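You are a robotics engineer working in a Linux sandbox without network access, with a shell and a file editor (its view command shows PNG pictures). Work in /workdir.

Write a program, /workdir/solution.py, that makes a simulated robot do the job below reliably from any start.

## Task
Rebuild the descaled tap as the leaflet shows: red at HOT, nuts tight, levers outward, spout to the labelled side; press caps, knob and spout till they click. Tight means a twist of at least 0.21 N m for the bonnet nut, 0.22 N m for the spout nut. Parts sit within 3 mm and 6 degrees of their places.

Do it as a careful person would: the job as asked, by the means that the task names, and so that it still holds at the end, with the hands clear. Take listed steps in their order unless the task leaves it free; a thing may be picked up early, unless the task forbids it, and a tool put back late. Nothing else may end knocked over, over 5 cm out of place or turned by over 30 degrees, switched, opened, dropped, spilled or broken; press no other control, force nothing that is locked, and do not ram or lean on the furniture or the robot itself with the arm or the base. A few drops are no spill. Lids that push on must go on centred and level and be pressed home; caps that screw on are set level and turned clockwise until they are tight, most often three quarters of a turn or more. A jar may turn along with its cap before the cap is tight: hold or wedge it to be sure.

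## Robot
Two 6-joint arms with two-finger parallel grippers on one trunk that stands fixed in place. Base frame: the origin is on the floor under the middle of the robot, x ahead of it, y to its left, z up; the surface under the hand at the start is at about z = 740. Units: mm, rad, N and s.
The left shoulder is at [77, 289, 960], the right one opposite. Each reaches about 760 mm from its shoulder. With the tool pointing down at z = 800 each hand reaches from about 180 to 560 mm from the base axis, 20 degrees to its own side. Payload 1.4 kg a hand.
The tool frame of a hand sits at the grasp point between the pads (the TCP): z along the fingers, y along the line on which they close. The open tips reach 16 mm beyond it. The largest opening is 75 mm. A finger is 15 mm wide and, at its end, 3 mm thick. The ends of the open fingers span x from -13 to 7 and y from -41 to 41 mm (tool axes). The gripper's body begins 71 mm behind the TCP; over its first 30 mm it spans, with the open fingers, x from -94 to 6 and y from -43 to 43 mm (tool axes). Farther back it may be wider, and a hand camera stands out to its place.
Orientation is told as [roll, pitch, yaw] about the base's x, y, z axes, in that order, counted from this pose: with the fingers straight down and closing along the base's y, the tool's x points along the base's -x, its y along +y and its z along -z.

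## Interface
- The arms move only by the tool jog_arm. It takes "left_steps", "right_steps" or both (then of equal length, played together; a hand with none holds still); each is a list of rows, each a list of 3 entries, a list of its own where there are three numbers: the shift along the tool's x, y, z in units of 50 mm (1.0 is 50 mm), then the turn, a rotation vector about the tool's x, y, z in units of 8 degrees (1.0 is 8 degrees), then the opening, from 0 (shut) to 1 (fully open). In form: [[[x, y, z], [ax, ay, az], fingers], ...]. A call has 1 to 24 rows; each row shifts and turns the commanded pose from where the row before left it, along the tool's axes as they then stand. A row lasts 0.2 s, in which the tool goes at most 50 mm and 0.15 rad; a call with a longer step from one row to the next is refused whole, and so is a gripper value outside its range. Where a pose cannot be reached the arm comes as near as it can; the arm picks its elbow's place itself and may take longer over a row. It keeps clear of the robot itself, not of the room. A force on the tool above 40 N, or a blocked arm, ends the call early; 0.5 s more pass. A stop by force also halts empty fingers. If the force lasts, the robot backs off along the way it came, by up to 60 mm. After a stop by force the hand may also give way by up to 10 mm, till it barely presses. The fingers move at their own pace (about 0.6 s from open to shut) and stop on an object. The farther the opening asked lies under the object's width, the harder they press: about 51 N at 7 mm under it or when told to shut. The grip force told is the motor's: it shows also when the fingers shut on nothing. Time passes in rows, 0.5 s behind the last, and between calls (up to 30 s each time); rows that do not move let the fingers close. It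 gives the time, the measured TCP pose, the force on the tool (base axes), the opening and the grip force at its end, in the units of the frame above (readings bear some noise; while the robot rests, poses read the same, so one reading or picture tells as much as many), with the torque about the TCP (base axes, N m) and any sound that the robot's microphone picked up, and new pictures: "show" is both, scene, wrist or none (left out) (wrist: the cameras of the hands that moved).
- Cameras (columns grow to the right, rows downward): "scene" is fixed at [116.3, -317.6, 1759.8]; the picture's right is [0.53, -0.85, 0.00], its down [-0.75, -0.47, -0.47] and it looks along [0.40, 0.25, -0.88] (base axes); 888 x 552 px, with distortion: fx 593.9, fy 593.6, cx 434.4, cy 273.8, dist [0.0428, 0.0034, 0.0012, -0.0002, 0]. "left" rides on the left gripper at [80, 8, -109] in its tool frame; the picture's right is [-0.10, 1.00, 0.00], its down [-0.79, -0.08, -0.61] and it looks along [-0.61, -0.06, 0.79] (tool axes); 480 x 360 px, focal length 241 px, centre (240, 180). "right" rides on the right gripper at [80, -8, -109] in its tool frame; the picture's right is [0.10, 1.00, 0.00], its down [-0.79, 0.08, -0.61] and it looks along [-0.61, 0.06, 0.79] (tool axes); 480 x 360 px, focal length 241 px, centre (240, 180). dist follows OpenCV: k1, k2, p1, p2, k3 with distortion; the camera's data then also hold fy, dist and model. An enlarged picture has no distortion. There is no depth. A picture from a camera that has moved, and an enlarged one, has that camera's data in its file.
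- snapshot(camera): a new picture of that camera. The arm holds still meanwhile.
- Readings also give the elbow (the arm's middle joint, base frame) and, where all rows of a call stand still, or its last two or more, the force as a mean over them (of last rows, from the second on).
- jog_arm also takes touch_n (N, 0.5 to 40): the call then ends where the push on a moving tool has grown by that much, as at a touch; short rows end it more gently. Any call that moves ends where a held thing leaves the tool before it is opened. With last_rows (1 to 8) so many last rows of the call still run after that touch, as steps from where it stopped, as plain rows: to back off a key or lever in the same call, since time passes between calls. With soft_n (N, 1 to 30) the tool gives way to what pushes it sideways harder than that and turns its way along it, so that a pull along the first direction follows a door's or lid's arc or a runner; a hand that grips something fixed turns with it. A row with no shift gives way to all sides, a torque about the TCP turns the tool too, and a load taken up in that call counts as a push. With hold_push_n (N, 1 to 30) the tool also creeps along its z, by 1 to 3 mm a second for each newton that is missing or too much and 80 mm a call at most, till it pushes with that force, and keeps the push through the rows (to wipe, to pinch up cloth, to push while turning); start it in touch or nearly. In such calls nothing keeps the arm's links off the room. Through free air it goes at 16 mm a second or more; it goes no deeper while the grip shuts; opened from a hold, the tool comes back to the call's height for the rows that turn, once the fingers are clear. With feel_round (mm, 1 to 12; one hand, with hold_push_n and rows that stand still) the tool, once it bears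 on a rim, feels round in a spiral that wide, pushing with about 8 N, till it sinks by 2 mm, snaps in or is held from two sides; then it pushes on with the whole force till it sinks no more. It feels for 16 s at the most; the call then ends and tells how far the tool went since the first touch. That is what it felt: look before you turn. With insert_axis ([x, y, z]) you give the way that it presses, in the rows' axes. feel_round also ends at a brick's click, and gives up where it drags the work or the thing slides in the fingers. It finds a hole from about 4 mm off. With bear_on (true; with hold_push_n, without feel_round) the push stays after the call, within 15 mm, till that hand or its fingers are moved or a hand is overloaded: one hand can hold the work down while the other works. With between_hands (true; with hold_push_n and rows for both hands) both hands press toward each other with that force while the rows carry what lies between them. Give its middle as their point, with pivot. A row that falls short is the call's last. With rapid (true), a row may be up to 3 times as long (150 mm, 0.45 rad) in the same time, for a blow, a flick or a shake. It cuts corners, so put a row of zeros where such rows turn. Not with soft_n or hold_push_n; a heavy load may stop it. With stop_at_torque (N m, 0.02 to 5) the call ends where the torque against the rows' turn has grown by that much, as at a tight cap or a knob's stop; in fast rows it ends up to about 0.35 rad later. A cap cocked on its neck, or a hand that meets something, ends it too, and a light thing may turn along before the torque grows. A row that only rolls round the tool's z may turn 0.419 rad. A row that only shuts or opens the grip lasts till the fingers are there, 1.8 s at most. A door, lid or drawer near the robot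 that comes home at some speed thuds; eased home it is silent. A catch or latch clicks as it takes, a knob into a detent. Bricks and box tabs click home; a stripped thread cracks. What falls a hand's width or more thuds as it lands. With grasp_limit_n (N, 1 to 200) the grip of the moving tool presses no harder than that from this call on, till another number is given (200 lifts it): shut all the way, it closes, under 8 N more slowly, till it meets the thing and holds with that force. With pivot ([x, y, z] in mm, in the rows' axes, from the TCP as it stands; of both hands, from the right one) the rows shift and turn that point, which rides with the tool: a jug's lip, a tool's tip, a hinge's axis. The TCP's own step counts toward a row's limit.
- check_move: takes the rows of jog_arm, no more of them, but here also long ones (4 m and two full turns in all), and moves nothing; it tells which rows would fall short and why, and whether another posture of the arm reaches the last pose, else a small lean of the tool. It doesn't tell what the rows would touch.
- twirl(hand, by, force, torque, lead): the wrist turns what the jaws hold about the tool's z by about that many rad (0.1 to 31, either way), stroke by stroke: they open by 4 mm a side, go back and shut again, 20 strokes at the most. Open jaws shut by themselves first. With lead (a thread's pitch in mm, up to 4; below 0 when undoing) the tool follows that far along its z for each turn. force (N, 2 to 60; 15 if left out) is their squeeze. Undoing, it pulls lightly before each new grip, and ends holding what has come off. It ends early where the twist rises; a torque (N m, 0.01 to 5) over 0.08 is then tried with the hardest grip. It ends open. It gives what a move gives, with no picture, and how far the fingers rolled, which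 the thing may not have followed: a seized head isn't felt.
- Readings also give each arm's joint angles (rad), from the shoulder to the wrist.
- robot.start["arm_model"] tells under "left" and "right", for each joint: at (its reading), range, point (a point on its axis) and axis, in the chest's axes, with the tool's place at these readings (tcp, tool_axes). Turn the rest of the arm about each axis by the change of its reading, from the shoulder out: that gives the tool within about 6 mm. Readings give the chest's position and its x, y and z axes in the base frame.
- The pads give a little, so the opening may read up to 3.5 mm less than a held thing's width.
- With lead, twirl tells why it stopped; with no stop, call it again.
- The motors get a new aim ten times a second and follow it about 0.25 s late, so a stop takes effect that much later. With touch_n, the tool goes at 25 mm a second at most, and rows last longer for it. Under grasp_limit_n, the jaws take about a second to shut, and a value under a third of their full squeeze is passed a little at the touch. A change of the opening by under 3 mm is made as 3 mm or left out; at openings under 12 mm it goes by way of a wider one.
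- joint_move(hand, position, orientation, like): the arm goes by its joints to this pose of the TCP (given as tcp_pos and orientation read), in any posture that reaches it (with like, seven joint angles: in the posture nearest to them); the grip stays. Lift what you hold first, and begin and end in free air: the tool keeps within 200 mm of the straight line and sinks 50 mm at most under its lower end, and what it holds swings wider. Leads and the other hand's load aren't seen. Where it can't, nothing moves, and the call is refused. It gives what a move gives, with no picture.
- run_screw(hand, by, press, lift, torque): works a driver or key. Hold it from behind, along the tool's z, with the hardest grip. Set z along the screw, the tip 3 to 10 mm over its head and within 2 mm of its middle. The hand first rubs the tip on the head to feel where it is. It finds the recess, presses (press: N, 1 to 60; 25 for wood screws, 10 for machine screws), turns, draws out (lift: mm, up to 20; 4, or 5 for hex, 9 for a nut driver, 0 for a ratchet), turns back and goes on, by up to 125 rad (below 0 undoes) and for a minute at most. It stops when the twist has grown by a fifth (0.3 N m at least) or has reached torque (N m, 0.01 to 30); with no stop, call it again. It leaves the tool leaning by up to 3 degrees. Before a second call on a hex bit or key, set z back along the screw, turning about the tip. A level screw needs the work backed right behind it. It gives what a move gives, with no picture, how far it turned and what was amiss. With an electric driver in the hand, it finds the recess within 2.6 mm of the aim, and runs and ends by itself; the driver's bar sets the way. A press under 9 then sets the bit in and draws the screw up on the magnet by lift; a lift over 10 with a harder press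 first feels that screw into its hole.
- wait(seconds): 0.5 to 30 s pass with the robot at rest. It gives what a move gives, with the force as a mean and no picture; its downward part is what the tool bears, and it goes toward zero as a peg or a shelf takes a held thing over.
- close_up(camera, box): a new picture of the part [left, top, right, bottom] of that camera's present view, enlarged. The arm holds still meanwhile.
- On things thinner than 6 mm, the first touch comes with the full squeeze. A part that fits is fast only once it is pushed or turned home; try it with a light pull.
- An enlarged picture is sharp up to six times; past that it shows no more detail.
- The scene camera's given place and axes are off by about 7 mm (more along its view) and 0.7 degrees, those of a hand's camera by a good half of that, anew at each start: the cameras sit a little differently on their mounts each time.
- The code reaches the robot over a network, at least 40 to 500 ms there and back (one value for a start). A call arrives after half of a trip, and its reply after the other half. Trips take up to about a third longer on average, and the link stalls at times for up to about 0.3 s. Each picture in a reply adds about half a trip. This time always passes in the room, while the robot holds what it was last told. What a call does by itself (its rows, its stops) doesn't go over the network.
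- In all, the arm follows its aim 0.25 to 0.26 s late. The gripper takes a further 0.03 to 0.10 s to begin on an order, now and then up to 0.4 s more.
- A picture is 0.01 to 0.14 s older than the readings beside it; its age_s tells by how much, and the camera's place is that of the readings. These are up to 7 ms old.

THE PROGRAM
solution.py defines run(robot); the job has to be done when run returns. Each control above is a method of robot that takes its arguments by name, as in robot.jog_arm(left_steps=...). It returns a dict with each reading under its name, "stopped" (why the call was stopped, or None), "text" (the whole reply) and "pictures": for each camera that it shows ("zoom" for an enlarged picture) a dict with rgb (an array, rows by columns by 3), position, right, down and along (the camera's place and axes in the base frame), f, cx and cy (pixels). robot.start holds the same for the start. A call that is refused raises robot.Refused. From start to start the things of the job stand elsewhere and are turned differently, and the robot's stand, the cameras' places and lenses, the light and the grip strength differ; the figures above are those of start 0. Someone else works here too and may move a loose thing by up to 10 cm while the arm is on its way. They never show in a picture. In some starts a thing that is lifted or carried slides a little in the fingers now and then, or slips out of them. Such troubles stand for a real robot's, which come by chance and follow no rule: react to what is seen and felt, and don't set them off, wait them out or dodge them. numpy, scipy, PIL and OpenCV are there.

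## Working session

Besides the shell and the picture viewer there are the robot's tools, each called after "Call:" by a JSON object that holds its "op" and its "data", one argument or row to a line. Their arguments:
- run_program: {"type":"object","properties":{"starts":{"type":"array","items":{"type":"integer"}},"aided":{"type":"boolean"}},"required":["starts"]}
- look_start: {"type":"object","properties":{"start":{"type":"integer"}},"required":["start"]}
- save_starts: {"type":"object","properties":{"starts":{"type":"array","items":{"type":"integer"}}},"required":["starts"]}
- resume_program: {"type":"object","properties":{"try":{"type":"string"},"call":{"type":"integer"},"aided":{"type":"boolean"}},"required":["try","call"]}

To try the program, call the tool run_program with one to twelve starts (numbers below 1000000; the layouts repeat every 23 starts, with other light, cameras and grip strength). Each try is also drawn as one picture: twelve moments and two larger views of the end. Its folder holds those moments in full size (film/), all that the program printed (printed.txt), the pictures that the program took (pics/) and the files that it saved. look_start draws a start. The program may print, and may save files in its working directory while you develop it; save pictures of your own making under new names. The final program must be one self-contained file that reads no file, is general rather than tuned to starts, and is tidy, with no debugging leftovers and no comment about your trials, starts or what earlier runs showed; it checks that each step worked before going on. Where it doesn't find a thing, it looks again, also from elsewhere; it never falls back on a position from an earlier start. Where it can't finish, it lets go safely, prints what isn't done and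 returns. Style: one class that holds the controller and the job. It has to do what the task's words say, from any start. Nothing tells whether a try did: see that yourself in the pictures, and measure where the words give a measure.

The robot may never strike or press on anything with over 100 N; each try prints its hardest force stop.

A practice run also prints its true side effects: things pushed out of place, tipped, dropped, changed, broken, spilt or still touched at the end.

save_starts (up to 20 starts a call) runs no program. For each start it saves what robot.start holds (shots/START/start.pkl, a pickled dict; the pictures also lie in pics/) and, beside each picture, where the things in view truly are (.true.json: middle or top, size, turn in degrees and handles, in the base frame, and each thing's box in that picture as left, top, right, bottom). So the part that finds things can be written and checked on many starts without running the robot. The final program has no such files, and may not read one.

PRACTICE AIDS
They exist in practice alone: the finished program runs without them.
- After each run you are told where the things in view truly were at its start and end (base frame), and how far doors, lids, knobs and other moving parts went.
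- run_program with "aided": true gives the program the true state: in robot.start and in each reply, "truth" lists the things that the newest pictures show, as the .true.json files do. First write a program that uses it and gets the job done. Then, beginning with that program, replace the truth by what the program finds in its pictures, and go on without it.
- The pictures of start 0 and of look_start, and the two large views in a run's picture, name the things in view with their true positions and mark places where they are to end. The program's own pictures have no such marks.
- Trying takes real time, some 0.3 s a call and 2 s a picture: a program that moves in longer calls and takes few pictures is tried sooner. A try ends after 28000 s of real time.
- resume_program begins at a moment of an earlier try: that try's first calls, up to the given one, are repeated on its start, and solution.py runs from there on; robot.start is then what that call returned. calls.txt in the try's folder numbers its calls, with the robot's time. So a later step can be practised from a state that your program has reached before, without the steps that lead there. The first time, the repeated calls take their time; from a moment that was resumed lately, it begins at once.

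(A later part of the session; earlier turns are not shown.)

Call:
{"op": "run_program", "data": {
  "starts": [138,139,140,141,142,143,144,145,146,147,148,149],
  "aided": true
}}

```text
start 138: the program ran to its end; ended at 3527 s after 1801 calls; force stops 0; side effects: none; picture: runs/062_start138/film.png
truly, at the start (base frame, mm): trim ring middle [369.0, -192.0, 744.0], turned -80.0 degrees; trim ring middle [371.0, -320.0, 744.0], turned -101.0 degrees; trim ring middle [384.0, -412.0, 744.0], turned -81.0 degrees; seat washer middle [444.0, 128.0, 745.0], turned -129.0 degrees; red cartridge middle [585.0, 220.0, 791.0], turned -90.0 degrees; valve bell middle [466.0, -293.0, 761.0], turned -101.0 degrees; tap lever middle [586.0, -317.0, 746.0], turned -84.0 degrees; seat washer middle [404.0, 152.0, 745.0], turned -96.0 degrees; blue cartridge middle [585.0, 275.0, 791.0], turned -90.0 degrees; valve bell middle [478.0, -440.0, 761.0], turned -72.0 degrees; tap lever middle [613.0, -439.0, 746.0], turned -103.0 degrees; spout seal middle [362.0, 84.0, 745.0], turned -57.0 degrees; lift rod middle [585.0, 165.0, 785.0], turned -90.0 degrees; bonnet nut middle [483.0, 173.0, 747.0], turned -93.0 degrees; red index cap middle [537.0, -397.0, 746.0], turned -108.0 degrees; bonnet nut middle [518.0, 233.0, 747.0], turned -111.0 degrees
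truly, at the end (base frame, mm): trim ring middle [521.0, -24.0, 794.0], turned -42.0 degrees; trim ring middle [520.0, -175.0, 794.0], turned -85.0 degrees; trim ring middle [519.0, -100.0, 794.0], turned -69.0 degrees; valve bell middle [520.0, -25.0, 819.0], turned -71.0 degrees; tap lever middle [519.0, -202.0, 846.0], turned -92.0 degrees; valve bell middle [520.0, -176.0, 819.0], turned -32.0 degrees; tap lever middle [521.0, 2.0, 846.0], turned 89.0 degrees; lift rod middle [553.0, -100.0, 835.0], turned -101.0 degrees; red index cap middle [520.0, -24.0, 860.0], turned -68.0 degrees; blue index cap middle [520.0, -176.0, 860.0], turned -85.0 degrees; spout nut middle [520.0, -100.0, 818.0], turned -22.0 degrees; swan neck spout middle [473.0, -101.0, 894.0], turned -89.0 degrees; rod knob middle [553.0, -100.0, 882.0], turned -61.0 degrees
washer: the arm stopped: stopped in row 7 (right hand): the held thing left the tool; the  | The tap is rebuilt.
calls 1801 sim t 3527.1 real 4472 cpu 351

start 139: the program ran to its end; ended at 3096 s after 1616 calls; force stops 0; side effects: none; picture: runs/062_start139/film.png
truly, at the start (base frame, mm): trim ring middle [373.0, -230.0, 744.0], turned -107.0 degrees; trim ring middle [363.0, -357.0, 744.0], turned -91.0 degrees; trim ring middle [411.0, -479.0, 744.0], turned -71.0 degrees; seat washer middle [353.0, 28.0, 745.0], turned -93.0 degrees; red cartridge middle [585.0, 220.0, 791.0], turned -90.0 degrees; valve bell middle [587.0, -268.0, 761.0], turned -83.0 degrees; tap lever middle [673.0, -278.0, 746.0], turned -60.0 degrees; seat washer middle [402.0, 138.0, 745.0], turned -100.0 degrees; blue cartridge middle [585.0, 275.0, 791.0], turned -90.0 degrees; valve bell middle [464.0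, -372.0, 761.0], turned -80.0 degrees; tap lever middle [622.0, -400.0, 746.0], turned -102.0 degrees; spout seal middle [397.0, 54.0, 745.0], turned -74.0 degrees; lift rod middle [585.0, 165.0, 785.0], turned -90.0 degrees; bonnet nut middle [476.0, 181.0, 747.0], turned -130.0 degrees; red index cap middle [537.0, -374.0, 746.0], turned -54.0 degrees; bonnet nut middle [461.0, 275.0, 747.0], turned -109.0 degrees
truly, at the end (base frame, mm): trim ring middle [520.0, -176.0, 794.0], turned -103.0 degrees; trim ring middle [520.0, -25.0, 794.0], turned -49.0 degrees; trim ring middle [519.0, -100.0, 794.0], turned -38.0 degrees; valve bell middle [519.0, -176.0, 819.0], turned -43.0 degrees; tap lever middle [519.0, 2.0, 846.0], turned 90.0 degrees; valve bell middle [519.0, -24.0, 819.0], turned -38.0 degrees; tap lever middle [520.0, -202.0, 846.0], turned -89.0 degrees; spout seal middle [521.0, -100.0, 811.0], turned -95.0 degrees; lift rod middle [553.0, -100.0, 835.0], turned -101.0 degrees; red index cap middle [520.0, -24.0, 860.0], turned -16.0 degrees; blue index cap middle [520.0, -176.0, 860.0], turned -75.0 degrees; spout nut middle [520.0, -100.0, 818.0], turned -99.0 degrees; swan neck spout middle [473.0, -101.0, 894.0], turned -89.0 degrees; rod knob middle [553.0, -100.0, 882.0], turned -57.0 degrees
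bonnet nut: the fingers missed it | bonnet nut: it is not where it was | The tap is rebuilt.
calls 1616 sim t 3095.6 real 4071 cpu 365

start 140: the program ran to its end; ended at 4068 s after 1815 calls; force stops 0; side effects: none; picture: runs/062_start140/film.png
truly, at the start (base frame, mm): trim ring middle [372.0, -281.0, 744.0], turned -95.0 degrees; trim ring middle [384.0, -354.0, 744.0], turned -68.0 degrees; trim ring middle [389.0, -428.0, 744.0], turned -91.0 degrees; seat washer middle [360.0, 155.0, 745.0], turned -118.0 degrees; red cartridge middle [585.0, 220.0, 791.0], turned -90.0 degrees; valve bell middle [467.0, -313.0, 761.0], turned -100.0 degrees; tap lever middle [640.0, -301.0, 746.0], turned -110.0 degrees; seat washer middle [365.0, 201.0, 745.0], turned -69.0 degrees; blue cartridge middle [585.0, 275.0, 791.0], turned -90.0 degrees; valve bell middle [474.0, -417.0, 761.0], turned -106.0 degrees; tap lever middle [586.0, -469.0, 746.0], turned -95.0 degrees; spout seal middle [362.0, -52.0, 745.0], turned -80.0 degrees; lift rod middle [585.0, 165.0, 785.0], turned -90.0 degrees; bonnet nut middle [474.0, 178.0, 747.0], turned -80.0 degrees; red index cap middle [582.0, -399.0, 746.0], turned -109.0 degrees; bonnet nut middle [459.0, 291.0, 747.0], turned -118.0 degrees
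truly, at the end (base frame, mm): trim ring middle [520.0, -24.0, 794.0], turned -68.0 degrees; trim ring middle [521.0, -100.0, 794.0], turned -64.0 degrees; trim ring middle [519.0, -176.0, 794.0], turned -58.0 degrees; valve bell middle [520.0, -24.0, 819.0], turned -66.0 degrees; tap lever middle [519.0, -202.0, 846.0], turned -90.0 degrees; valve bell middle [520.0, -176.0, 819.0], turned -77.0 degrees; tap lever middle [520.0, 3.0, 846.0], turned 90.0 degrees; spout seal middle [520.0, -101.0, 811.0], turned -110.0 degrees; lift rod middle [553.0, -100.0, 835.0], turned -98.0 degrees; red index cap middle [520.0, -24.0, 860.0], turned -75.0 degrees; blue index cap middle [520.0, -176.0, 860.0], turned -48.0 degrees; spout nut middle [520.0, -100.0, 818.0], turned -2.0 degrees; swan neck spout middle [473.0, -101.0, 894.0], turned -89.0 degrees; rod knob middle [553.0, -100.0, 882.0], turned -62.0 degrees
ring: the arm stopped: stopped in row 9 (right hand): the held thing left the tool; the co | seal: it does not go home | cap: it cannot be seen in the hand | The tap is rebuilt.
calls 1815 sim t 4067.3 real 5014 cpu 382

start 141: the program ran to its end; ended at 4801 s after 1606 calls; force stops 0; side effects: tap bell cold on the floor; picture: runs/062_start141/film.png
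truly, at the start (base frame, mm): trim ring middle [399.0, -146.0, 744.0], turned -117.0 degrees; trim ring middle [378.0, -331.0, 744.0], turned -69.0 degrees; trim ring middle [364.0, -454.0, 744.0], turned -86.0 degrees; seat washer middle [378.0, 158.0, 745.0], turned -77.0 degrees; red cartridge middle [585.0, 220.0, 791.0], turned -90.0 degrees; valve bell middle [458.0, -272.0, 761.0], turned -86.0 degrees; tap lever middle [630.0, -272.0, 746.0], turned -88.0 degrees; seat washer middle [404.0, 97.0, 745.0], turned -121.0 degrees; blue cartridge middle [585.0, 275.0, 791.0], turned -90.0 degrees; valve bell middle [463.0, -377.0, 761.0], turned -128.0 degrees; tap lever middle [688.0, -366.0, 746.0], turned -109.0 degrees; spout seal middle [360.0, -12.0, 745.0], turned -68.0 degrees; lift rod middle [585.0, 165.0, 785.0], turned -90.0 degrees; bonnet nut middle [465.0, 180.0, 747.0], turned -93.0 degrees; red index cap middle [402.0, -261.0, 746.0], turned -74.0 degrees; bonnet nut middle [385.0, 242.0, 747.0], turned -121.0 degrees
truly, at the end (base frame, mm): trim ring middle [520.0, -24.0, 794.0], turned -71.0 degrees; trim ring middle [520.0, -176.0, 794.0], turned -47.0 degrees; trim ring middle [520.0, -100.0, 794.0], turned -63.0 degrees; red cartridge middle [520.0, -24.0, 833.0], turned -115.0 degrees; valve bell middle [519.0, -24.0, 819.0], turned -85.0 degrees; tap lever middle [630.0, -272.0, 746.0], turned -88.0 degrees; blue cartridge middle [520.0, -176.0, 833.0], turned -134.0 degrees; valve bell middle [-66.0, -582.0, 24.0], turned -144.0 degrees; tap lever middle [688.0, -366.0, 746.0], turned -109.0 degrees; spout seal middle [520.0, -100.0, 811.0], turned -84.0 degrees; lift rod middle [585.0, 165.0, 785.0], turned -90.0 degrees;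 bonnet nut middle [520.0, -176.0, 821.0], turned -102.0 degrees; red index cap middle [402.0, -261.0, 746.0], turned -74.0 degrees; blue index cap middle [539.0, -283.0, 746.0], turned -108.0 degrees; spout nut middle [520.0, -100.0, 818.0], turned -29.0 degrees; swan neck spout middle [535.0, 110.0, 832.0], turned -90.0 degrees
aceback (most recent call last): | File "solution.py", line 2379, in run | File "solution.py", line 2423, in main | File "solution.py", line 2342, in run | File "solution.py", line 2310, in fit | File "solution.py", line 2298, in recover | File "solution.py", line 1494, in find_lost | File "solution.py", line 1478, in survey_table | File "solution.py", line 1267, in overlook | File "solution.py", line 1036, in travel | File "solution.py", line 771, in follow | File "solution.py", line 749, in send | File "solution.py", line 713, in call | File "solution.py", line 2367, in f | TimeoutError: cap
calls 1606 sim t 4800.6 real 6144 cpu 1637

start 142: the program ran to its end; ended at 4129 s after 1880 calls; force stops 1, the hardest at 40 N; side effects: none; picture: runs/062_start142/film.png
truly, at the start (base frame, mm): trim ring middle [406.0, -224.0, 744.0], turned -99.0 degrees; trim ring middle [378.0, -322.0, 744.0], turned -89.0 degrees; trim ring middle [421.0, -468.0, 744.0], turned -68.0 degrees; seat washer middle [407.0, 106.0, 745.0], turned -110.0 degrees; red cartridge middle [585.0, 220.0, 791.0], turned -90.0 degrees; valve bell middle [456.0, -318.0, 761.0], turned -94.0 degrees; tap lever middle [654.0, -234.0, 746.0], turned -107.0 degrees; seat washer middle [395.0, 159.0, 745.0], turned -57.0 degrees; blue cartridge middle [585.0, 275.0, 791.0], turned -90.0 degrees; valve bell middle [466.0, -394.0, 761.0],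 turned -99.0 degrees; tap lever middle [647.0, -447.0, 746.0], turned -127.0 degrees; spout seal middle [421.0, 46.0, 745.0], turned -59.0 degrees; lift rod middle [585.0, 165.0, 785.0], turned -90.0 degrees; bonnet nut middle [490.0, 169.0, 747.0], turned -106.0 degrees; red index cap middle [553.0, -404.0, 746.0], turned -92.0 degrees; bonnet nut middle [437.0, 271.0, 747.0], turned -120.0 degrees
truly, at the end (base frame, mm): trim ring middle [520.0, -101.0, 794.0], turned -117.0 degrees; trim ring middle [520.0, -24.0, 794.0], turned -55.0 degrees; trim ring middle [520.0, -176.0, 794.0], turned -29.0 degrees; valve bell middle [520.0, -24.0, 819.0], turned -66.0 degrees; tap lever middle [520.0, -202.0, 846.0], turned -90.0 degrees; valve bell middle [520.0, -176.0, 819.0], turned -72.0 degrees; tap lever middle [519.0, 2.0, 846.0], turned 91.0 degrees; spout seal middle [520.0, -100.0, 811.0], turned -84.0 degrees; lift rod middle [553.0, -100.0, 835.0], turned -83.0 degrees; red index cap middle [520.0, -24.0, 860.0], turned -50.0 degrees; blue index cap middle [520.0, -176.0, 860.0], turned -65.0 degrees; spout nut middle [520.0, -100.0, 818.0], turned -39.0 degrees; swan neck spout middle [473.0, -101.0, 894.0], turned -89.0 degrees; rod knob middle [553.0, -100.0, 882.0], turned -80.0 degrees
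bonnet nut: it is not where it was | lever: the arm stopped: stopped in row 6 (right hand): the force on the tool passed its li | rod: no grip reaches it | The tap is rebuilt.
calls 1880 sim t 4128.6 real 4918 cpu 368

start 143: the program ran to its end; ended at 3398 s after 1635 calls; force stops 0; side effects: none; picture: runs/062_start143/film.png
truly, at the start (base frame, mm): trim ring middle [374.0, -210.0, 744.0], turned -93.0 degrees; trim ring middle [388.0, -364.0, 744.0], turned -84.0 degrees; trim ring middle [405.0, -453.0, 744.0], turned -75.0 degrees; seat washer middle [420.0, 91.0, 745.0], turned -67.0 degrees; red cartridge middle [585.0, 220.0, 791.0], turned -90.0 degrees; valve bell middle [471.0, -296.0, 761.0], turned -105.0 degrees; tap lever middle [610.0, -320.0, 746.0], turned -115.0 degrees; seat washer middle [389.0, 213.0, 745.0], turned -73.0 degrees; blue cartridge middle [585.0, 275.0, 791.0], turned -90.0 degrees; valve bell middle [483.0, -419.0, 761.0], turned -103.0 degrees; tap lever middle [596.0, -455.0, 746.0], turned -119.0 degrees; spout seal middle [356.0, 32.0, 745.0], turned -78.0 degrees; lift rod middle [585.0, 165.0, 785.0], turned -90.0 degrees; bonnet nut middle [502.0, 175.0, 747.0], turned -80.0 degrees; red index cap middle [599.0, -241.0, 746.0], turned -62.0 degrees; bonnet nut middle [387.0, 261.0, 747.0], turned -94.0 degrees
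truly, at the end (base frame, mm): trim ring middle [520.0, -24.0, 794.0], turned -40.0 degrees; trim ring middle [520.0, -100.0, 794.0], turned -65.0 degrees; trim ring middle [520.0, -176.0, 794.0], turned -35.0 degrees; seat washer middle [520.0, -24.0, 801.0], turned -69.0 degrees; valve bell middle [520.0, -24.0, 819.0], turned -72.0 degrees; tap lever middle [520.0, -202.0, 846.0], turned -90.0 degrees; valve bell middle [519.0, -176.0, 819.0], turned -72.0 degrees; tap lever middle [520.0, 2.0, 846.0], turned 89.0 degrees; lift rod middle [553.0, -100.0, 835.0], turned -98.0 degrees; red index cap middle [520.0, -24.0, 860.0], turned -96.0 degrees; blue index cap middle [520.0, -176.0, 860.0], turned -51.0 degrees; spout nut middle [520.0, -100.0, 818.0], turned -40.0 degrees; swan neck spout middle [473.0, -100.0, 894.0], turned -90.0 degrees; rod knob middle [553.0, -100.0, 882.0], turned -37.0 degrees
cap: it is not where it was | The tap is rebuilt.
calls 1635 sim t 3398.2 real 4356 cpu 324

start 144: the program ran to its end; ended at 1184 s after 628 calls; force stops 0; side effects: none; picture: runs/062_start144/film.png
truly, at the start (base frame, mm): trim ring middle [383.0, -270.0, 744.0], turned -58.0 degrees; trim ring middle [367.0, -350.0, 744.0], turned -99.0 degrees; trim ring middle [372.0, -433.0, 744.0], turned -73.0 degrees; seat washer middle [382.0, 63.0, 745.0], turned -99.0 degrees; red cartridge middle [585.0, 220.0, 791.0], turned -90.0 degrees; valve bell middle [480.0, -318.0, 761.0], turned -86.0 degrees; tap lever middle [604.0, -272.0, 746.0], turned -53.0 degrees; seat washer middle [374.0, 212.0, 745.0], turned -101.0 degrees; blue cartridge middle [585.0, 275.0, 791.0], turned -90.0 degrees; valve bell middle [456.0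, -396.0, 761.0], turned -85.0 degrees; tap lever middle [685.0, -420.0, 746.0], turned -102.0 degrees; spout seal middle [419.0, 105.0, 745.0], turned -100.0 degrees; lift rod middle [585.0, 165.0, 785.0], turned -90.0 degrees; bonnet nut middle [464.0, 183.0, 747.0], turned -113.0 degrees; red index cap middle [525.0, -403.0, 746.0], turned -74.0 degrees; bonnet nut middle [437.0, 284.0, 747.0], turned -92.0 degrees
truly, at the end (base frame, mm): trim ring middle [519.0, -176.0, 794.0], turned -49.0 degrees; trim ring middle [520.0, -24.0, 794.0], turned -58.0 degrees; trim ring middle [520.0, -99.0, 794.0], turned -8.0 degrees; red cartridge middle [521.0, -24.0, 834.0], turned -116.0 degrees; valve bell middle [480.0, -318.0, 761.0], turned -86.0 degrees; tap lever middle [604.0, -272.0, 746.0], turned -53.0 degrees; seat washer middle [519.0, -176.0, 801.0], turned -126.0 degrees; blue cartridge middle [368.0, -9.0, 767.0], turned -133.0 degrees; valve bell middle [456.0, -396.0, 761.0], turned -85.0 degrees; tap lever middle [685.0, -420.0, 746.0], turned -102.0 degrees; spout seal middle [519.0, -100.0, 811.0], turned -90.0 degrees; bonnet nut middle [464.0, 183.0, 747.0], turned -113.0 degrees; red index cap middle [525.0, -403.0, 746.0], turned -74.0 degrees; bonnet nut middle [437.0, 284.0, 747.0], turned -92.0 degrees; blue index cap middle [539.0, -281.0, 746.0], turned -75.0 degrees; spout nut middle [449.0, -508.0, 760.0], turned -115.0 degrees
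cartridge: a pose is out of reach | Stopped: the cartridge could not be fitted. | Not done: fit the blue cartridge, fit a bonnet nut, fit a bonnet nut, fit a spout nut, fit
calls 628 sim t 1183.5 real 1505 cpu 180

start 145: the program ran to its end; ended at 1757 s after 1000 calls; force stops 0; side effects: none; picture: runs/062_start145/film.png
truly, at the start (base frame, mm): trim ring middle [372.0, -146.0, 744.0], turned -100.0 degrees; trim ring middle [377.0, -278.0, 744.0], turned -93.0 degrees; trim ring middle [364.0, -396.0, 744.0], turned -83.0 degrees; seat washer middle [368.0, 144.0, 745.0], turned -63.0 degrees; red cartridge middle [585.0, 220.0, 791.0], turned -90.0 degrees; valve bell middle [463.0, -280.0, 761.0], turned -93.0 degrees; tap lever middle [581.0, -304.0, 746.0], turned -96.0 degrees; seat washer middle [424.0, 119.0, 745.0], turned -66.0 degrees; blue cartridge middle [585.0, 275.0, 791.0], turned -90.0 degrees; valve bell middle [470.0, -414.0, 761.0], turned -92.0 degrees; tap lever middle [634.0, -413.0, 746.0], turned -90.0 degrees; spout seal middle [406.0, 22.0, 745.0], turned -77.0 degrees; lift rod middle [585.0, 165.0, 785.0], turned -90.0 degrees; bonnet nut middle [513.0, 203.0, 747.0], turned -105.0 degrees; red index cap middle [520.0, -352.0, 746.0], turned -78.0 degrees; bonnet nut middle [455.0, 233.0, 747.0], turned -81.0 degrees
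truly, at the end (base frame, mm): trim ring middle [520.0, -24.0, 794.0], turned -52.0 degrees; trim ring middle [519.0, -176.0, 794.0], turned -81.0 degrees; trim ring middle [521.0, -100.0, 794.0], turned -74.0 degrees; red cartridge middle [519.0, -24.0, 834.0], turned -117.0 degrees; valve bell middle [463.0, -280.0, 761.0], turned -93.0 degrees; tap lever middle [581.0, -304.0, 746.0], turned -96.0 degrees; seat washer middle [519.0, -176.0, 801.0], turned -49.0 degrees; blue cartridge middle [370.0, 2.0, 767.0], turned -127.0 degrees; valve bell middle [470.0, -414.0, 761.0], turned -92.0 degrees; tap lever middle [634.0, -413.0, 746.0], turned -90.0 degrees; spout seal middle [520.0, -101.0, 811.0], turned -148.0 degrees; lift rod middle [585.0, 165.0, 785.0], turned -90.0 degrees; bonnet nut middle [513.0, 203.0, 747.0], turned -105.0 degrees; red index cap middle [520.0, -352.0, 746.0], turned -78.0 degrees; bonnet nut middle [455.0, 233.0, 747.0], turned -81.0 degrees; blue index cap middle [655.0, -206.0, 746.0], turned -83.0 degrees
seal: it does not go home | cartridge: it does not line up | cartridge: a pose is out of reach | Stopped: the cartridge could not be fitted. | Not done: fit the blue cartridge, fit a bonnet nut, fit a bonnet nut, fit a spout nut, fit
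calls 1000 sim t 1757.4 real 2203 cpu 206

start 146: the program ran to its end; ended at 3660 s after 1827 calls; force stops 0; side effects: none; picture: runs/062_start146/film.png
truly, at the start (base frame, mm): trim ring middle [389.0, -277.0, 744.0], turned -92.0 degrees; trim ring middle [382.0, -348.0, 744.0], turned -96.0 degrees; trim ring middle [376.0, -450.0, 744.0], turned -76.0 degrees; seat washer middle [371.0, 58.0, 745.0], turned -115.0 degrees; red cartridge middle [585.0, 220.0, 791.0], turned -90.0 degrees; valve bell middle [407.0, -190.0, 761.0], turned -75.0 degrees; tap lever middle [589.0, -262.0, 746.0], turned -114.0 degrees; seat washer middle [460.0, 237.0, 745.0], turned -61.0 degrees; blue cartridge middle [585.0, 275.0, 791.0], turned -90.0 degrees; valve bell middle [463.0, -330.0, 761.0], turned -109.0 degrees; tap lever middle [646.0, -420.0, 746.0], turned -71.0 degrees; spout seal middle [416.0, 43.0, 745.0], turned -76.0 degrees; lift rod middle [585.0, 165.0, 785.0], turned -90.0 degrees; bonnet nut middle [490.0, 179.0, 747.0], turned -113.0 degrees; red index cap middle [529.0, -398.0, 746.0], turned -73.0 degrees; bonnet nut middle [383.0, 250.0, 747.0], turned -112.0 degrees
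truly, at the end (base frame, mm): trim ring middle [519.0, -176.0, 794.0], turned -82.0 degrees; trim ring middle [519.0, -100.0, 794.0], turned -109.0 degrees; trim ring middle [520.0, -24.0, 794.0], turned -15.0 degrees; valve bell middle [520.0, -24.0, 819.0], turned -60.0 degrees; tap lever middle [519.0, 2.0, 846.0], turned 91.0 degrees; valve bell middle [519.0, -176.0, 819.0], turned -89.0 degrees; tap lever middle [519.0, -202.0, 846.0], turned -93.0 degrees; spout seal middle [520.0, -100.0, 811.0], turned -90.0 degrees; lift rod middle [553.0, -100.0, 835.0], turned -101.0 degrees; red index cap middle [520.0, -24.0, 860.0], turned -31.0 degrees; blue index cap middle [520.0, -176.0, 860.0], turned -65.0 degrees; spout nut middle [520.0, -100.0, 818.0], turned -34.0 degrees; swan neck spout middle [473.0, -101.0, 894.0], turned -89.0 degrees; rod knob middle [553.0, -100.0, 882.0], turned -41.0 degrees
The tap is rebuilt.
calls 1827 sim t 3660.1 real 4689 cpu 355

start 147: the program ran to its end; ended at 3501 s after 1668 calls; force stops 0; side effects: none; picture: runs/062_start147/film.png
truly, at the start (base frame, mm): trim ring middle [394.0, -260.0, 744.0], turned -94.0 degrees; trim ring middle [432.0, -346.0, 744.0], turned -78.0 degrees; trim ring middle [374.0, -425.0, 744.0], turned -106.0 degrees; seat washer middle [463.0, 193.0, 745.0], turned -121.0 degrees; red cartridge middle [585.0, 220.0, 791.0], turned -90.0 degrees; valve bell middle [387.0, -184.0, 761.0], turned -84.0 degrees; tap lever middle [597.0, -286.0, 746.0], turned -114.0 degrees; seat washer middle [378.0, 146.0, 745.0], turned -109.0 degrees; blue cartridge middle [585.0, 275.0, 791.0], turned -90.0 degrees; valve bell middle [483.0, -421.0, 761.0], turned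 -88.0 degrees; tap lever middle [631.0, -457.0, 746.0], turned -128.0 degrees; spout seal middle [429.0, -3.0, 745.0], turned -87.0 degrees; lift rod middle [585.0, 165.0, 785.0], turned -90.0 degrees; bonnet nut middle [443.0, 64.0, 747.0], turned -84.0 degrees; red index cap middle [620.0, -381.0, 746.0], turned -52.0 degrees; bonnet nut middle [415.0, 280.0, 747.0], turned -92.0 degrees
truly, at the end (base frame, mm): trim ring middle [520.0, -100.0, 794.0], turned -111.0 degrees; trim ring middle [520.0, -176.0, 794.0], turned -57.0 degrees; trim ring middle [520.0, -24.0, 794.0], turned -52.0 degrees; valve bell middle [519.0, -25.0, 819.0], turned -72.0 degrees; tap lever middle [519.0, -202.0, 846.0], turned -91.0 degrees; valve bell middle [519.0, -176.0, 819.0], turned -57.0 degrees; tap lever middle [519.0, 2.0, 846.0], turned 91.0 degrees; spout seal middle [520.0, -100.0, 811.0], turned -81.0 degrees; lift rod middle [553.0, -100.0, 835.0], turned -100.0 degrees; bonnet nut middle [520.0, -24.0, 821.0], turned -25.0 degrees; red index cap middle [520.0, -24.0, 860.0], turned -13.0 degrees; blue index cap middle [520.0, -176.0, 860.0], turned -76.0 degrees; spout nut middle [520.0, -100.0, 818.0], turned -34.0 degrees; swan neck spout middle [473.0, -100.0, 894.0], turned -90.0 degrees; rod knob middle [553.0, -100.0, 882.0], turned -55.0 degrees
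The tap is rebuilt.
calls 1668 sim t 3500.5 real 4475 cpu 339

start 148: the program ran to its end; ended at 3636 s after 1940 calls; force stops 0; side effects: none; picture: runs/062_start148/film.png
truly, at the start (base frame, mm): trim ring middle [398.0, -164.0, 744.0], turned -67.0 degrees; trim ring middle [375.0, -358.0, 744.0], turned -106.0 degrees; trim ring middle [395.0, -460.0, 744.0], turned -76.0 degrees; seat washer middle [381.0, 133.0, 745.0], turned -70.0 degrees; red cartridge middle [585.0, 220.0, 791.0], turned -90.0 degrees; valve bell middle [461.0, -276.0, 761.0], turned -89.0 degrees; tap lever middle [613.0, -254.0, 746.0], turned -107.0 degrees; seat washer middle [489.0, 204.0, 745.0], turned -74.0 degrees; blue cartridge middle [585.0, 275.0, 791.0], turned -90.0 degrees; valve bell middle [479.0, -398.0, 761.0], turned -105.0 degrees; tap lever middle [584.0, -389.0, 746.0], turned -93.0 degrees; spout seal middle [421.0, 89.0, 745.0], turned -110.0 degrees; lift rod middle [585.0, 165.0, 785.0], turned -90.0 degrees; bonnet nut middle [444.0, 178.0, 747.0], turned -96.0 degrees; red index cap middle [625.0, -353.0, 746.0], turned -86.0 degrees; bonnet nut middle [449.0, 290.0, 747.0], turned -125.0 degrees
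truly, at the end (base frame, mm): trim ring middle [520.0, -176.0, 794.0], turned -74.0 degrees; trim ring middle [520.0, -25.0, 794.0], turned -66.0 degrees; trim ring middle [520.0, -100.0, 794.0], turned -51.0 degrees; valve bell middle [519.0, -25.0, 819.0], turned -60.0 degrees; tap lever middle [521.0, -202.0, 846.0], turned -90.0 degrees; valve bell middle [520.0, -176.0, 819.0], turned -76.0 degrees; tap lever middle [520.0, 2.0, 846.0], turned 88.0 degrees; spout seal middle [520.0, -100.0, 811.0], turned -114.0 degrees; lift rod middle [553.0, -100.0, 835.0], turned -86.0 degrees; red index cap middle [520.0, -24.0, 860.0], turned -48.0 degrees; blue index cap middle [520.0, -176.0, 860.0], turned -90.0 degrees; spout nut middle [520.0, -100.0, 818.0], turned -24.0 degrees; swan neck spout middle [473.0, -100.0, 894.0], turned -90.0 degrees; rod knob middle [553.0, -100.0, 882.0], turned -70.0 degrees
ring: it is not where it was | washer: it cannot be seen in the hand | The tap is rebuilt.
calls 1940 sim t 3635.9 real 4558 cpu 369

start 149: the program ran to its end; ended at 3516 s after 1321 calls; force stops 0; side effects: none; picture: runs/062_start149/film.png
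truly, at the start (base frame, mm): trim ring middle [439.0, -279.0, 744.0], turned -92.0 degrees; trim ring middle [405.0, -359.0, 744.0], turned -84.0 degrees; trim ring middle [382.0, -438.0, 744.0], turned -98.0 degrees; seat washer middle [372.0, 21.0, 745.0], turned -84.0 degrees; red cartridge middle [585.0, 220.0, 791.0], turned -90.0 degrees; valve bell middle [407.0, -206.0, 761.0], turned -93.0 degrees; tap lever middle [631.0, -253.0, 746.0], turned -112.0 degrees; seat washer middle [350.0, 102.0, 745.0], turned -100.0 degrees; blue cartridge middle [585.0, 275.0, 791.0], turned -90.0 degrees; valve bell middle [471.0, -435.0, 761.0], turned -103.0 degrees; tap lever middle [635.0, -431.0, 746.0], turned -119.0 degrees; spout seal middle [446.0, 162.0, 745.0], turned -86.0 degrees; lift rod middle [585.0, 165.0, 785.0], turned -90.0 degrees; bonnet nut middle [497.0, 172.0, 747.0], turned -93.0 degrees; red index cap middle [477.0, -375.0, 746.0], turned -88.0 degrees; bonnet nut middle [441.0, 250.0, 747.0], turned -124.0 degrees
truly, at the end (base frame, mm): trim ring middle [520.0, -176.0, 794.0], turned -80.0 degrees; trim ring middle [520.0, -100.0, 794.0], turned -80.0 degrees; trim ring middle [520.0, -25.0, 794.0], turned -45.0 degrees; red cartridge middle [520.0, -24.0, 833.0], turned -118.0 degrees; valve bell middle [407.0, -206.0, 761.0], turned -93.0 degrees; tap lever middle [631.0, -253.0, 746.0], turned -112.0 degrees; blue cartridge middle [520.0, -176.0, 833.0], turned -134.0 degrees; valve bell middle [471.0, -435.0, 761.0], turned -103.0 degrees; tap lever middle [635.0, -431.0, 746.0], turned -119.0 degrees; lift rod middle [585.0, 165.0, 785.0], turned -90.0 degrees; bonnet nut middle [520.0, -176.0, 821.0], turned -44.0 degrees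; red index cap middle [477.0, -375.0, 746.0], turned -88.0 degrees; bonnet nut middle [520.0, -24.0, 821.0], turned -102.0 degrees; blue index cap middle [492.0, -274.0, 746.0], turned -123.0 degrees; spout nut middle [528.0, -104.0, 826.0], turned -63.0 degrees; swan neck spout middle [535.0, 110.0, 832.0], turned -90.0 degrees
spout nut: it cannot be seen on its post | spout nut: no grip reaches it | Stopped: the spout nut could not be fitted. | Not done: fit a spout nut, fit a bell, fit a bell, fit a lever, fit a lever, fit the red c
calls 1321 sim t 3515.8 real 4462 cpu 877
```

```bash
cd /workdir; for s in 144 145; do echo "--- $s"; awk '/== checkpoint 6 /,0' runs/062_start$s/trace.txt | cut -c1-130 | tr -s ' ' | grep -v "held cam" | head -42; done
```

```text
--- 144
== checkpoint 6 call 563 t 1039.6
## cartridge left tipped 0 ('left', 50, 0) yaw -2 -46 call 563
 take 1 [575.83 285.5 762.19] [ 1.68 0.25 43.12 0.16 0.08 0.03]
 take 0.35 [575.29 284.97 761.94] [ 0.2 0.79 12.62 0.13 0.18 0.02]
 take 0.07 [575.36 284.15 762.05] [0.43 0.93 3.45 0.03 0.16 0. ]
 settled [ 0.85 0.11 -0.42 -0.48 0.24 0.26]
 width 13.6 38.6
 line_up 80 h 12.8 [ 6.48 3.09 -8.77 0.7 0.19 -0. ]
 line_up 80 h -3.9 [ 0.61 -1.31 7.91 -0.47 0.18 0.01]
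 line_up 80 h 2.7 [-2.93 1.1 -0. 3.28 4.1 0. ]
cartridge: a pose is out of reach
== checkpoint f601 call 601 t 1114.2
 no low road
cartridge: a pose is out of reach
== checkpoint f603 call 603 t 1118.6
 no low road
cartridge: a pose is out of reach
== checkpoint f605 call 605 t 1122.3
 no low road
cartridge: a pose is out of reach
== checkpoint f607 call 607 t 1125.8
 no low road
cartridge: a pose is out of reach
== checkpoint f609 call 609 t 1129.4
 no low road
cartridge: a pose is out of reach
== checkpoint f611 call 611 t 1133.1
 no low road
cartridge: a pose is out of reach
== checkpoint f613 call 613 t 1136.9
Stopped: the cartridge could not be fitted.
Not done: fit the blue cartridge, fit a bonnet nut, fit a bonnet nut, fit a spout nut, fit a bell, fit a bell, fit a lever, fit a 
--- 145
== checkpoint 6 call 861 t 1509.4
## cartridge left tipped 0 ('left', 50, 0) yaw -2 -46 call 861
 take 1 [570.36 276.85 765.07] [ 4.12 2.6 41.87 0.82 0.08 -0.41]
 take 0.35 [573.33 276.15 762.62] [-3.68 -0.87 15.68 0.18 -0.1 -0.23]
 take 0.07 [573.43 277.02 762.87] [-1.87 -0.9 1.69 -0.07 0.24 0.07]
 settled [-0.3 0.6 0.22 0.8 -0.11 0.74]
 width 13.6 41.3
 line_up 80 h 17.0 [ 2.72 0.38 -13.05 -0. 0.58 0.01]
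 line_up 80 h -1.8 [ 1.61 -1.06 5.81 -1.11 -0.63 0. ]
 line_up 80 h -3.6 [ 0.44 -0.21 7.64 -0.92 -0.3 -0. ]
 line_up 80 h -3.5 [ 0.95 -0.88 7.47 -0.35 0.64 0. ]
 line_up 80 h 7.9 [-1.42 2.36 -3.95 2.77 3.83 0.04]
 line_up 80 h 12.8 [-1.35 0.24 -8.84 -0.74 0.77 -0. ]
 line_up 80 h 15.5 [ -1.48 5.42 -11.52 1.5 1.12 -0. ]
 line_up 80 h 1.9 [-1.31 -0.62 -0. -0.79 1. 0.01]
 line_up 80 h 0.8 [1.62 0.28 3.23 0.15 0.74 0.01]
 line_up 80 h -1.5 [ 0.89 -3.15 5.53 -2.67 -0.27 0.05]
 line_up 80 h -3.0 [ 0.5 -1.2 6.99 0.69 -0.99 0.02]
 line_up 80 h 18.0 [ -4.07 3.18 -14.04 1.12 0.59 -0. ]
cartridge: it does not line up
== checkpoint f973 call 973 t 1686.9
 no low road
cartridge: a pose is out of reach
== checkpoint f975 call 975 t 1690.8
 no low road
cartridge: a pose is out of reach
== checkpoint f977 call 977 t 1694.1
 no low road
cartridge: a pose is out of reach
== checkpoint f979 call 979 t 1697.7
 no low road
cartridge: a pose is out of reach
== checkpoint f981 call 981 t 1701.0
 no low road
cartridge: a pose is out of reach
== checkpoint f983 call 983 t 1705.0
 no low road
cartridge: a pose is out of reach
== checkpoint f985 call 985 t 1708.8
Stopped: the cartridge could not be fitted.
Not done: fit the blue cartridge, fit a bonnet nut, fit a bonnet nut, fit a spout nut, fit a bell, fit a bell, fit a lever, fit a 
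```

```bash
cd /workdir && echo "--- 141"; awk '/== checkpoint 11 /,0' runs/062_start141/trace.txt | cut -c1-150 | tr -s ' ' | head -30; echo "--- 149"; awk '/== checkpoint 9 /,0' runs/062_start149/trace.txt | cut -c1-130 | tr -s ' ' | head -70
```

```text
--- 141
== checkpoint 11 call 1383 t 3414.3
## bell left relay tipped 90 ('left', 56, 1) yaw 0 -60 call 1383
bell: it is not where it was
== checkpoint f1390 call 1390 t 3454.0
Traceback (most recent call last):
 File "solution.py", line 2379, in run
 try: main(spy)
 ~~~~^^^^^
 File "solution.py", line 2423, in main
 TapBuilder(spy).run()
 ~~~~~~~~~~~~~~~~~~~^^
 File "solution.py", line 2342, in run
 self.fit(*steps[0])
 ~~~~~~~~^^^^^^^^^^^
 File "solution.py", line 2310, in fit
 self.recover(part, attempt % 2 == 0)
 ~~~~~~~~~~~~^^^^^^^^^^^^^^^^^^^^^^^^
 File "solution.py", line 2298, in recover
 self.find_lost(last)
 ~~~~~~~~~~~~~~^^^^^^
 File "solution.py", line 1494, in find_lost
 self.survey_table(swing, near, near is not None or swing < 0)
 ~~~~~~~~~~~~~~~~~^^^^^^^^^^^^^^^^^^^^^^^^^^^^^^^^^^^^^^^^^^^^
 File "solution.py", line 1478, in survey_table
 self.overlook(arm, tile, 100, swing)
 ~~~~~~~~~~~~~^^^^^^^^^^^^^^^^^^^^^^^
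 File "solution.py", line 1267, in overlook
 self.travel(arm, self.raised(arm, frame(position, leaning(tilt, yaw)), 0))
 ~~~~~~~~~~~^^^^^^^^^^^^^^^^^^^^^^^^^^^^^^^^^^^^^^^^^^^^^^^^^^^^^^^^^^^^^^^
 File "solution.py", line 1036, in travel
--- 149
== checkpoint 9 call 986 t 2099.9
## spout nut right tipped 0 ('right', 14, 0) yaw -28 38 call 986
 take 1 [ 443.74 -505.68 740. ] [ 2.19 -3.3 41.04 -0.05 -0.28 -0.6 ]
 take 0.35 [ 443.76 -504.4 739.92] [-0.07 -2.46 14.79 -0.15 -0.26 -0.06]
 take 0.07 [ 444.15 -504.71 739.91] [ 0.78 -1.3 3.6 -0.21 -0.26 -0.01]
 settled [-0.28 -0.57 0.65 0.32 -0.1 0.01]
 width 34.7 34.9
 held cam [ 1.63 -0.86 -0.95] grip change [ 0.27 -0.01 1.76 0.38 -0.53 -0. ] [0.88]
 line_up 80 h 22.3 [ -2.31 3.21 -18.34 -0.88 1.28 0.22]
 held cam [ 1.02 -1.07 -1.08] grip change [ 0.4 0.41 -0.42 -0.03 0.06 0. ] [0.89]
 line_up 80 h 2.6 [ 0.34 -0.35 -0. -1.02 -0.28 -0.17]
 dip lead 27 left 9.7 [-3.8 -2.3 3.5]
 dip lead 37 left 9.5 [-3.2 -0.9 4.1]
 dip lead 46 left 8.5 [-3.8 -1.3 4.8]
 held cam [ 1.3 -0.73 0.94] grip change [ 0.17 0.2 -0.22 -0.02 0.07 0. ] [0.86]
 gate 80 at -3.0 [-2.29 -0.36 0. 1.15 0.9 0. ]
 held cam [0.31 0.72 1.69] grip change [ 0.04 0.02 -0.07 -0.03 0.03 0. ] [0.89]
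 dip lead 27 left 32.1 [-3.7 -1.3 6.3]
 dip lead 39 left 31.5 [-7.3 -2.6 7.8]
 held cam [0.61 0.65 1.85] grip change [-0.02 0. 0.03 0.05 -0.02 -0. ] [0.9]
 twist 1 60 0.07 34.7 
 back [-1.74 -2.62 -3.11]
 placed [-1.79 -0.24 18.45 1.12 0.8 66.18] [0.42 0.56 0.61 0.44 0.44 0.41 0.38 0. ]
spout nut: it cannot be seen on its post
== checkpoint f1027 call 1027 t 2176.4
 placed [0. 0. 0. 0. 0. 0.] [0.56 0.56 0.56 0.57 0.54 0.32 0.38 0. ]
 found spout nut [ 768.9 -148.7 757.4] 90 90 1.43
spout nut: no grip reaches it
== checkpoint f1125 call 1125 t 2614.8
 found spout nut [ 753.5 -273.1 759.1] 90 84 1.43
spout nut: no grip reaches it
== checkpoint f1221 call 1221 t 3037.0
spout nut: no grip reaches it
== checkpoint f1224 call 1224 t 3069.1
 found spout nut [ 800. -334.6 754.1] 90 80 1.43
spout nut: no grip reaches it
== checkpoint f1303 call 1303 t 3409.0
spout nut: no grip reaches it
== checkpoint f1306 call 1306 t 3439.0
 found spout nut [ 910.3 -310.2 759.1] 90 91 1.46
spout nut: no grip reaches it
== checkpoint f1317 call 1317 t 3477.8
Stopped: the spout nut could not be fitted.
Not done: fit a spout nut, fit a bell, fit a bell, fit a lever, fit a lever, fit the red cap, fit the blue cap, fit a rod, fit a k
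```

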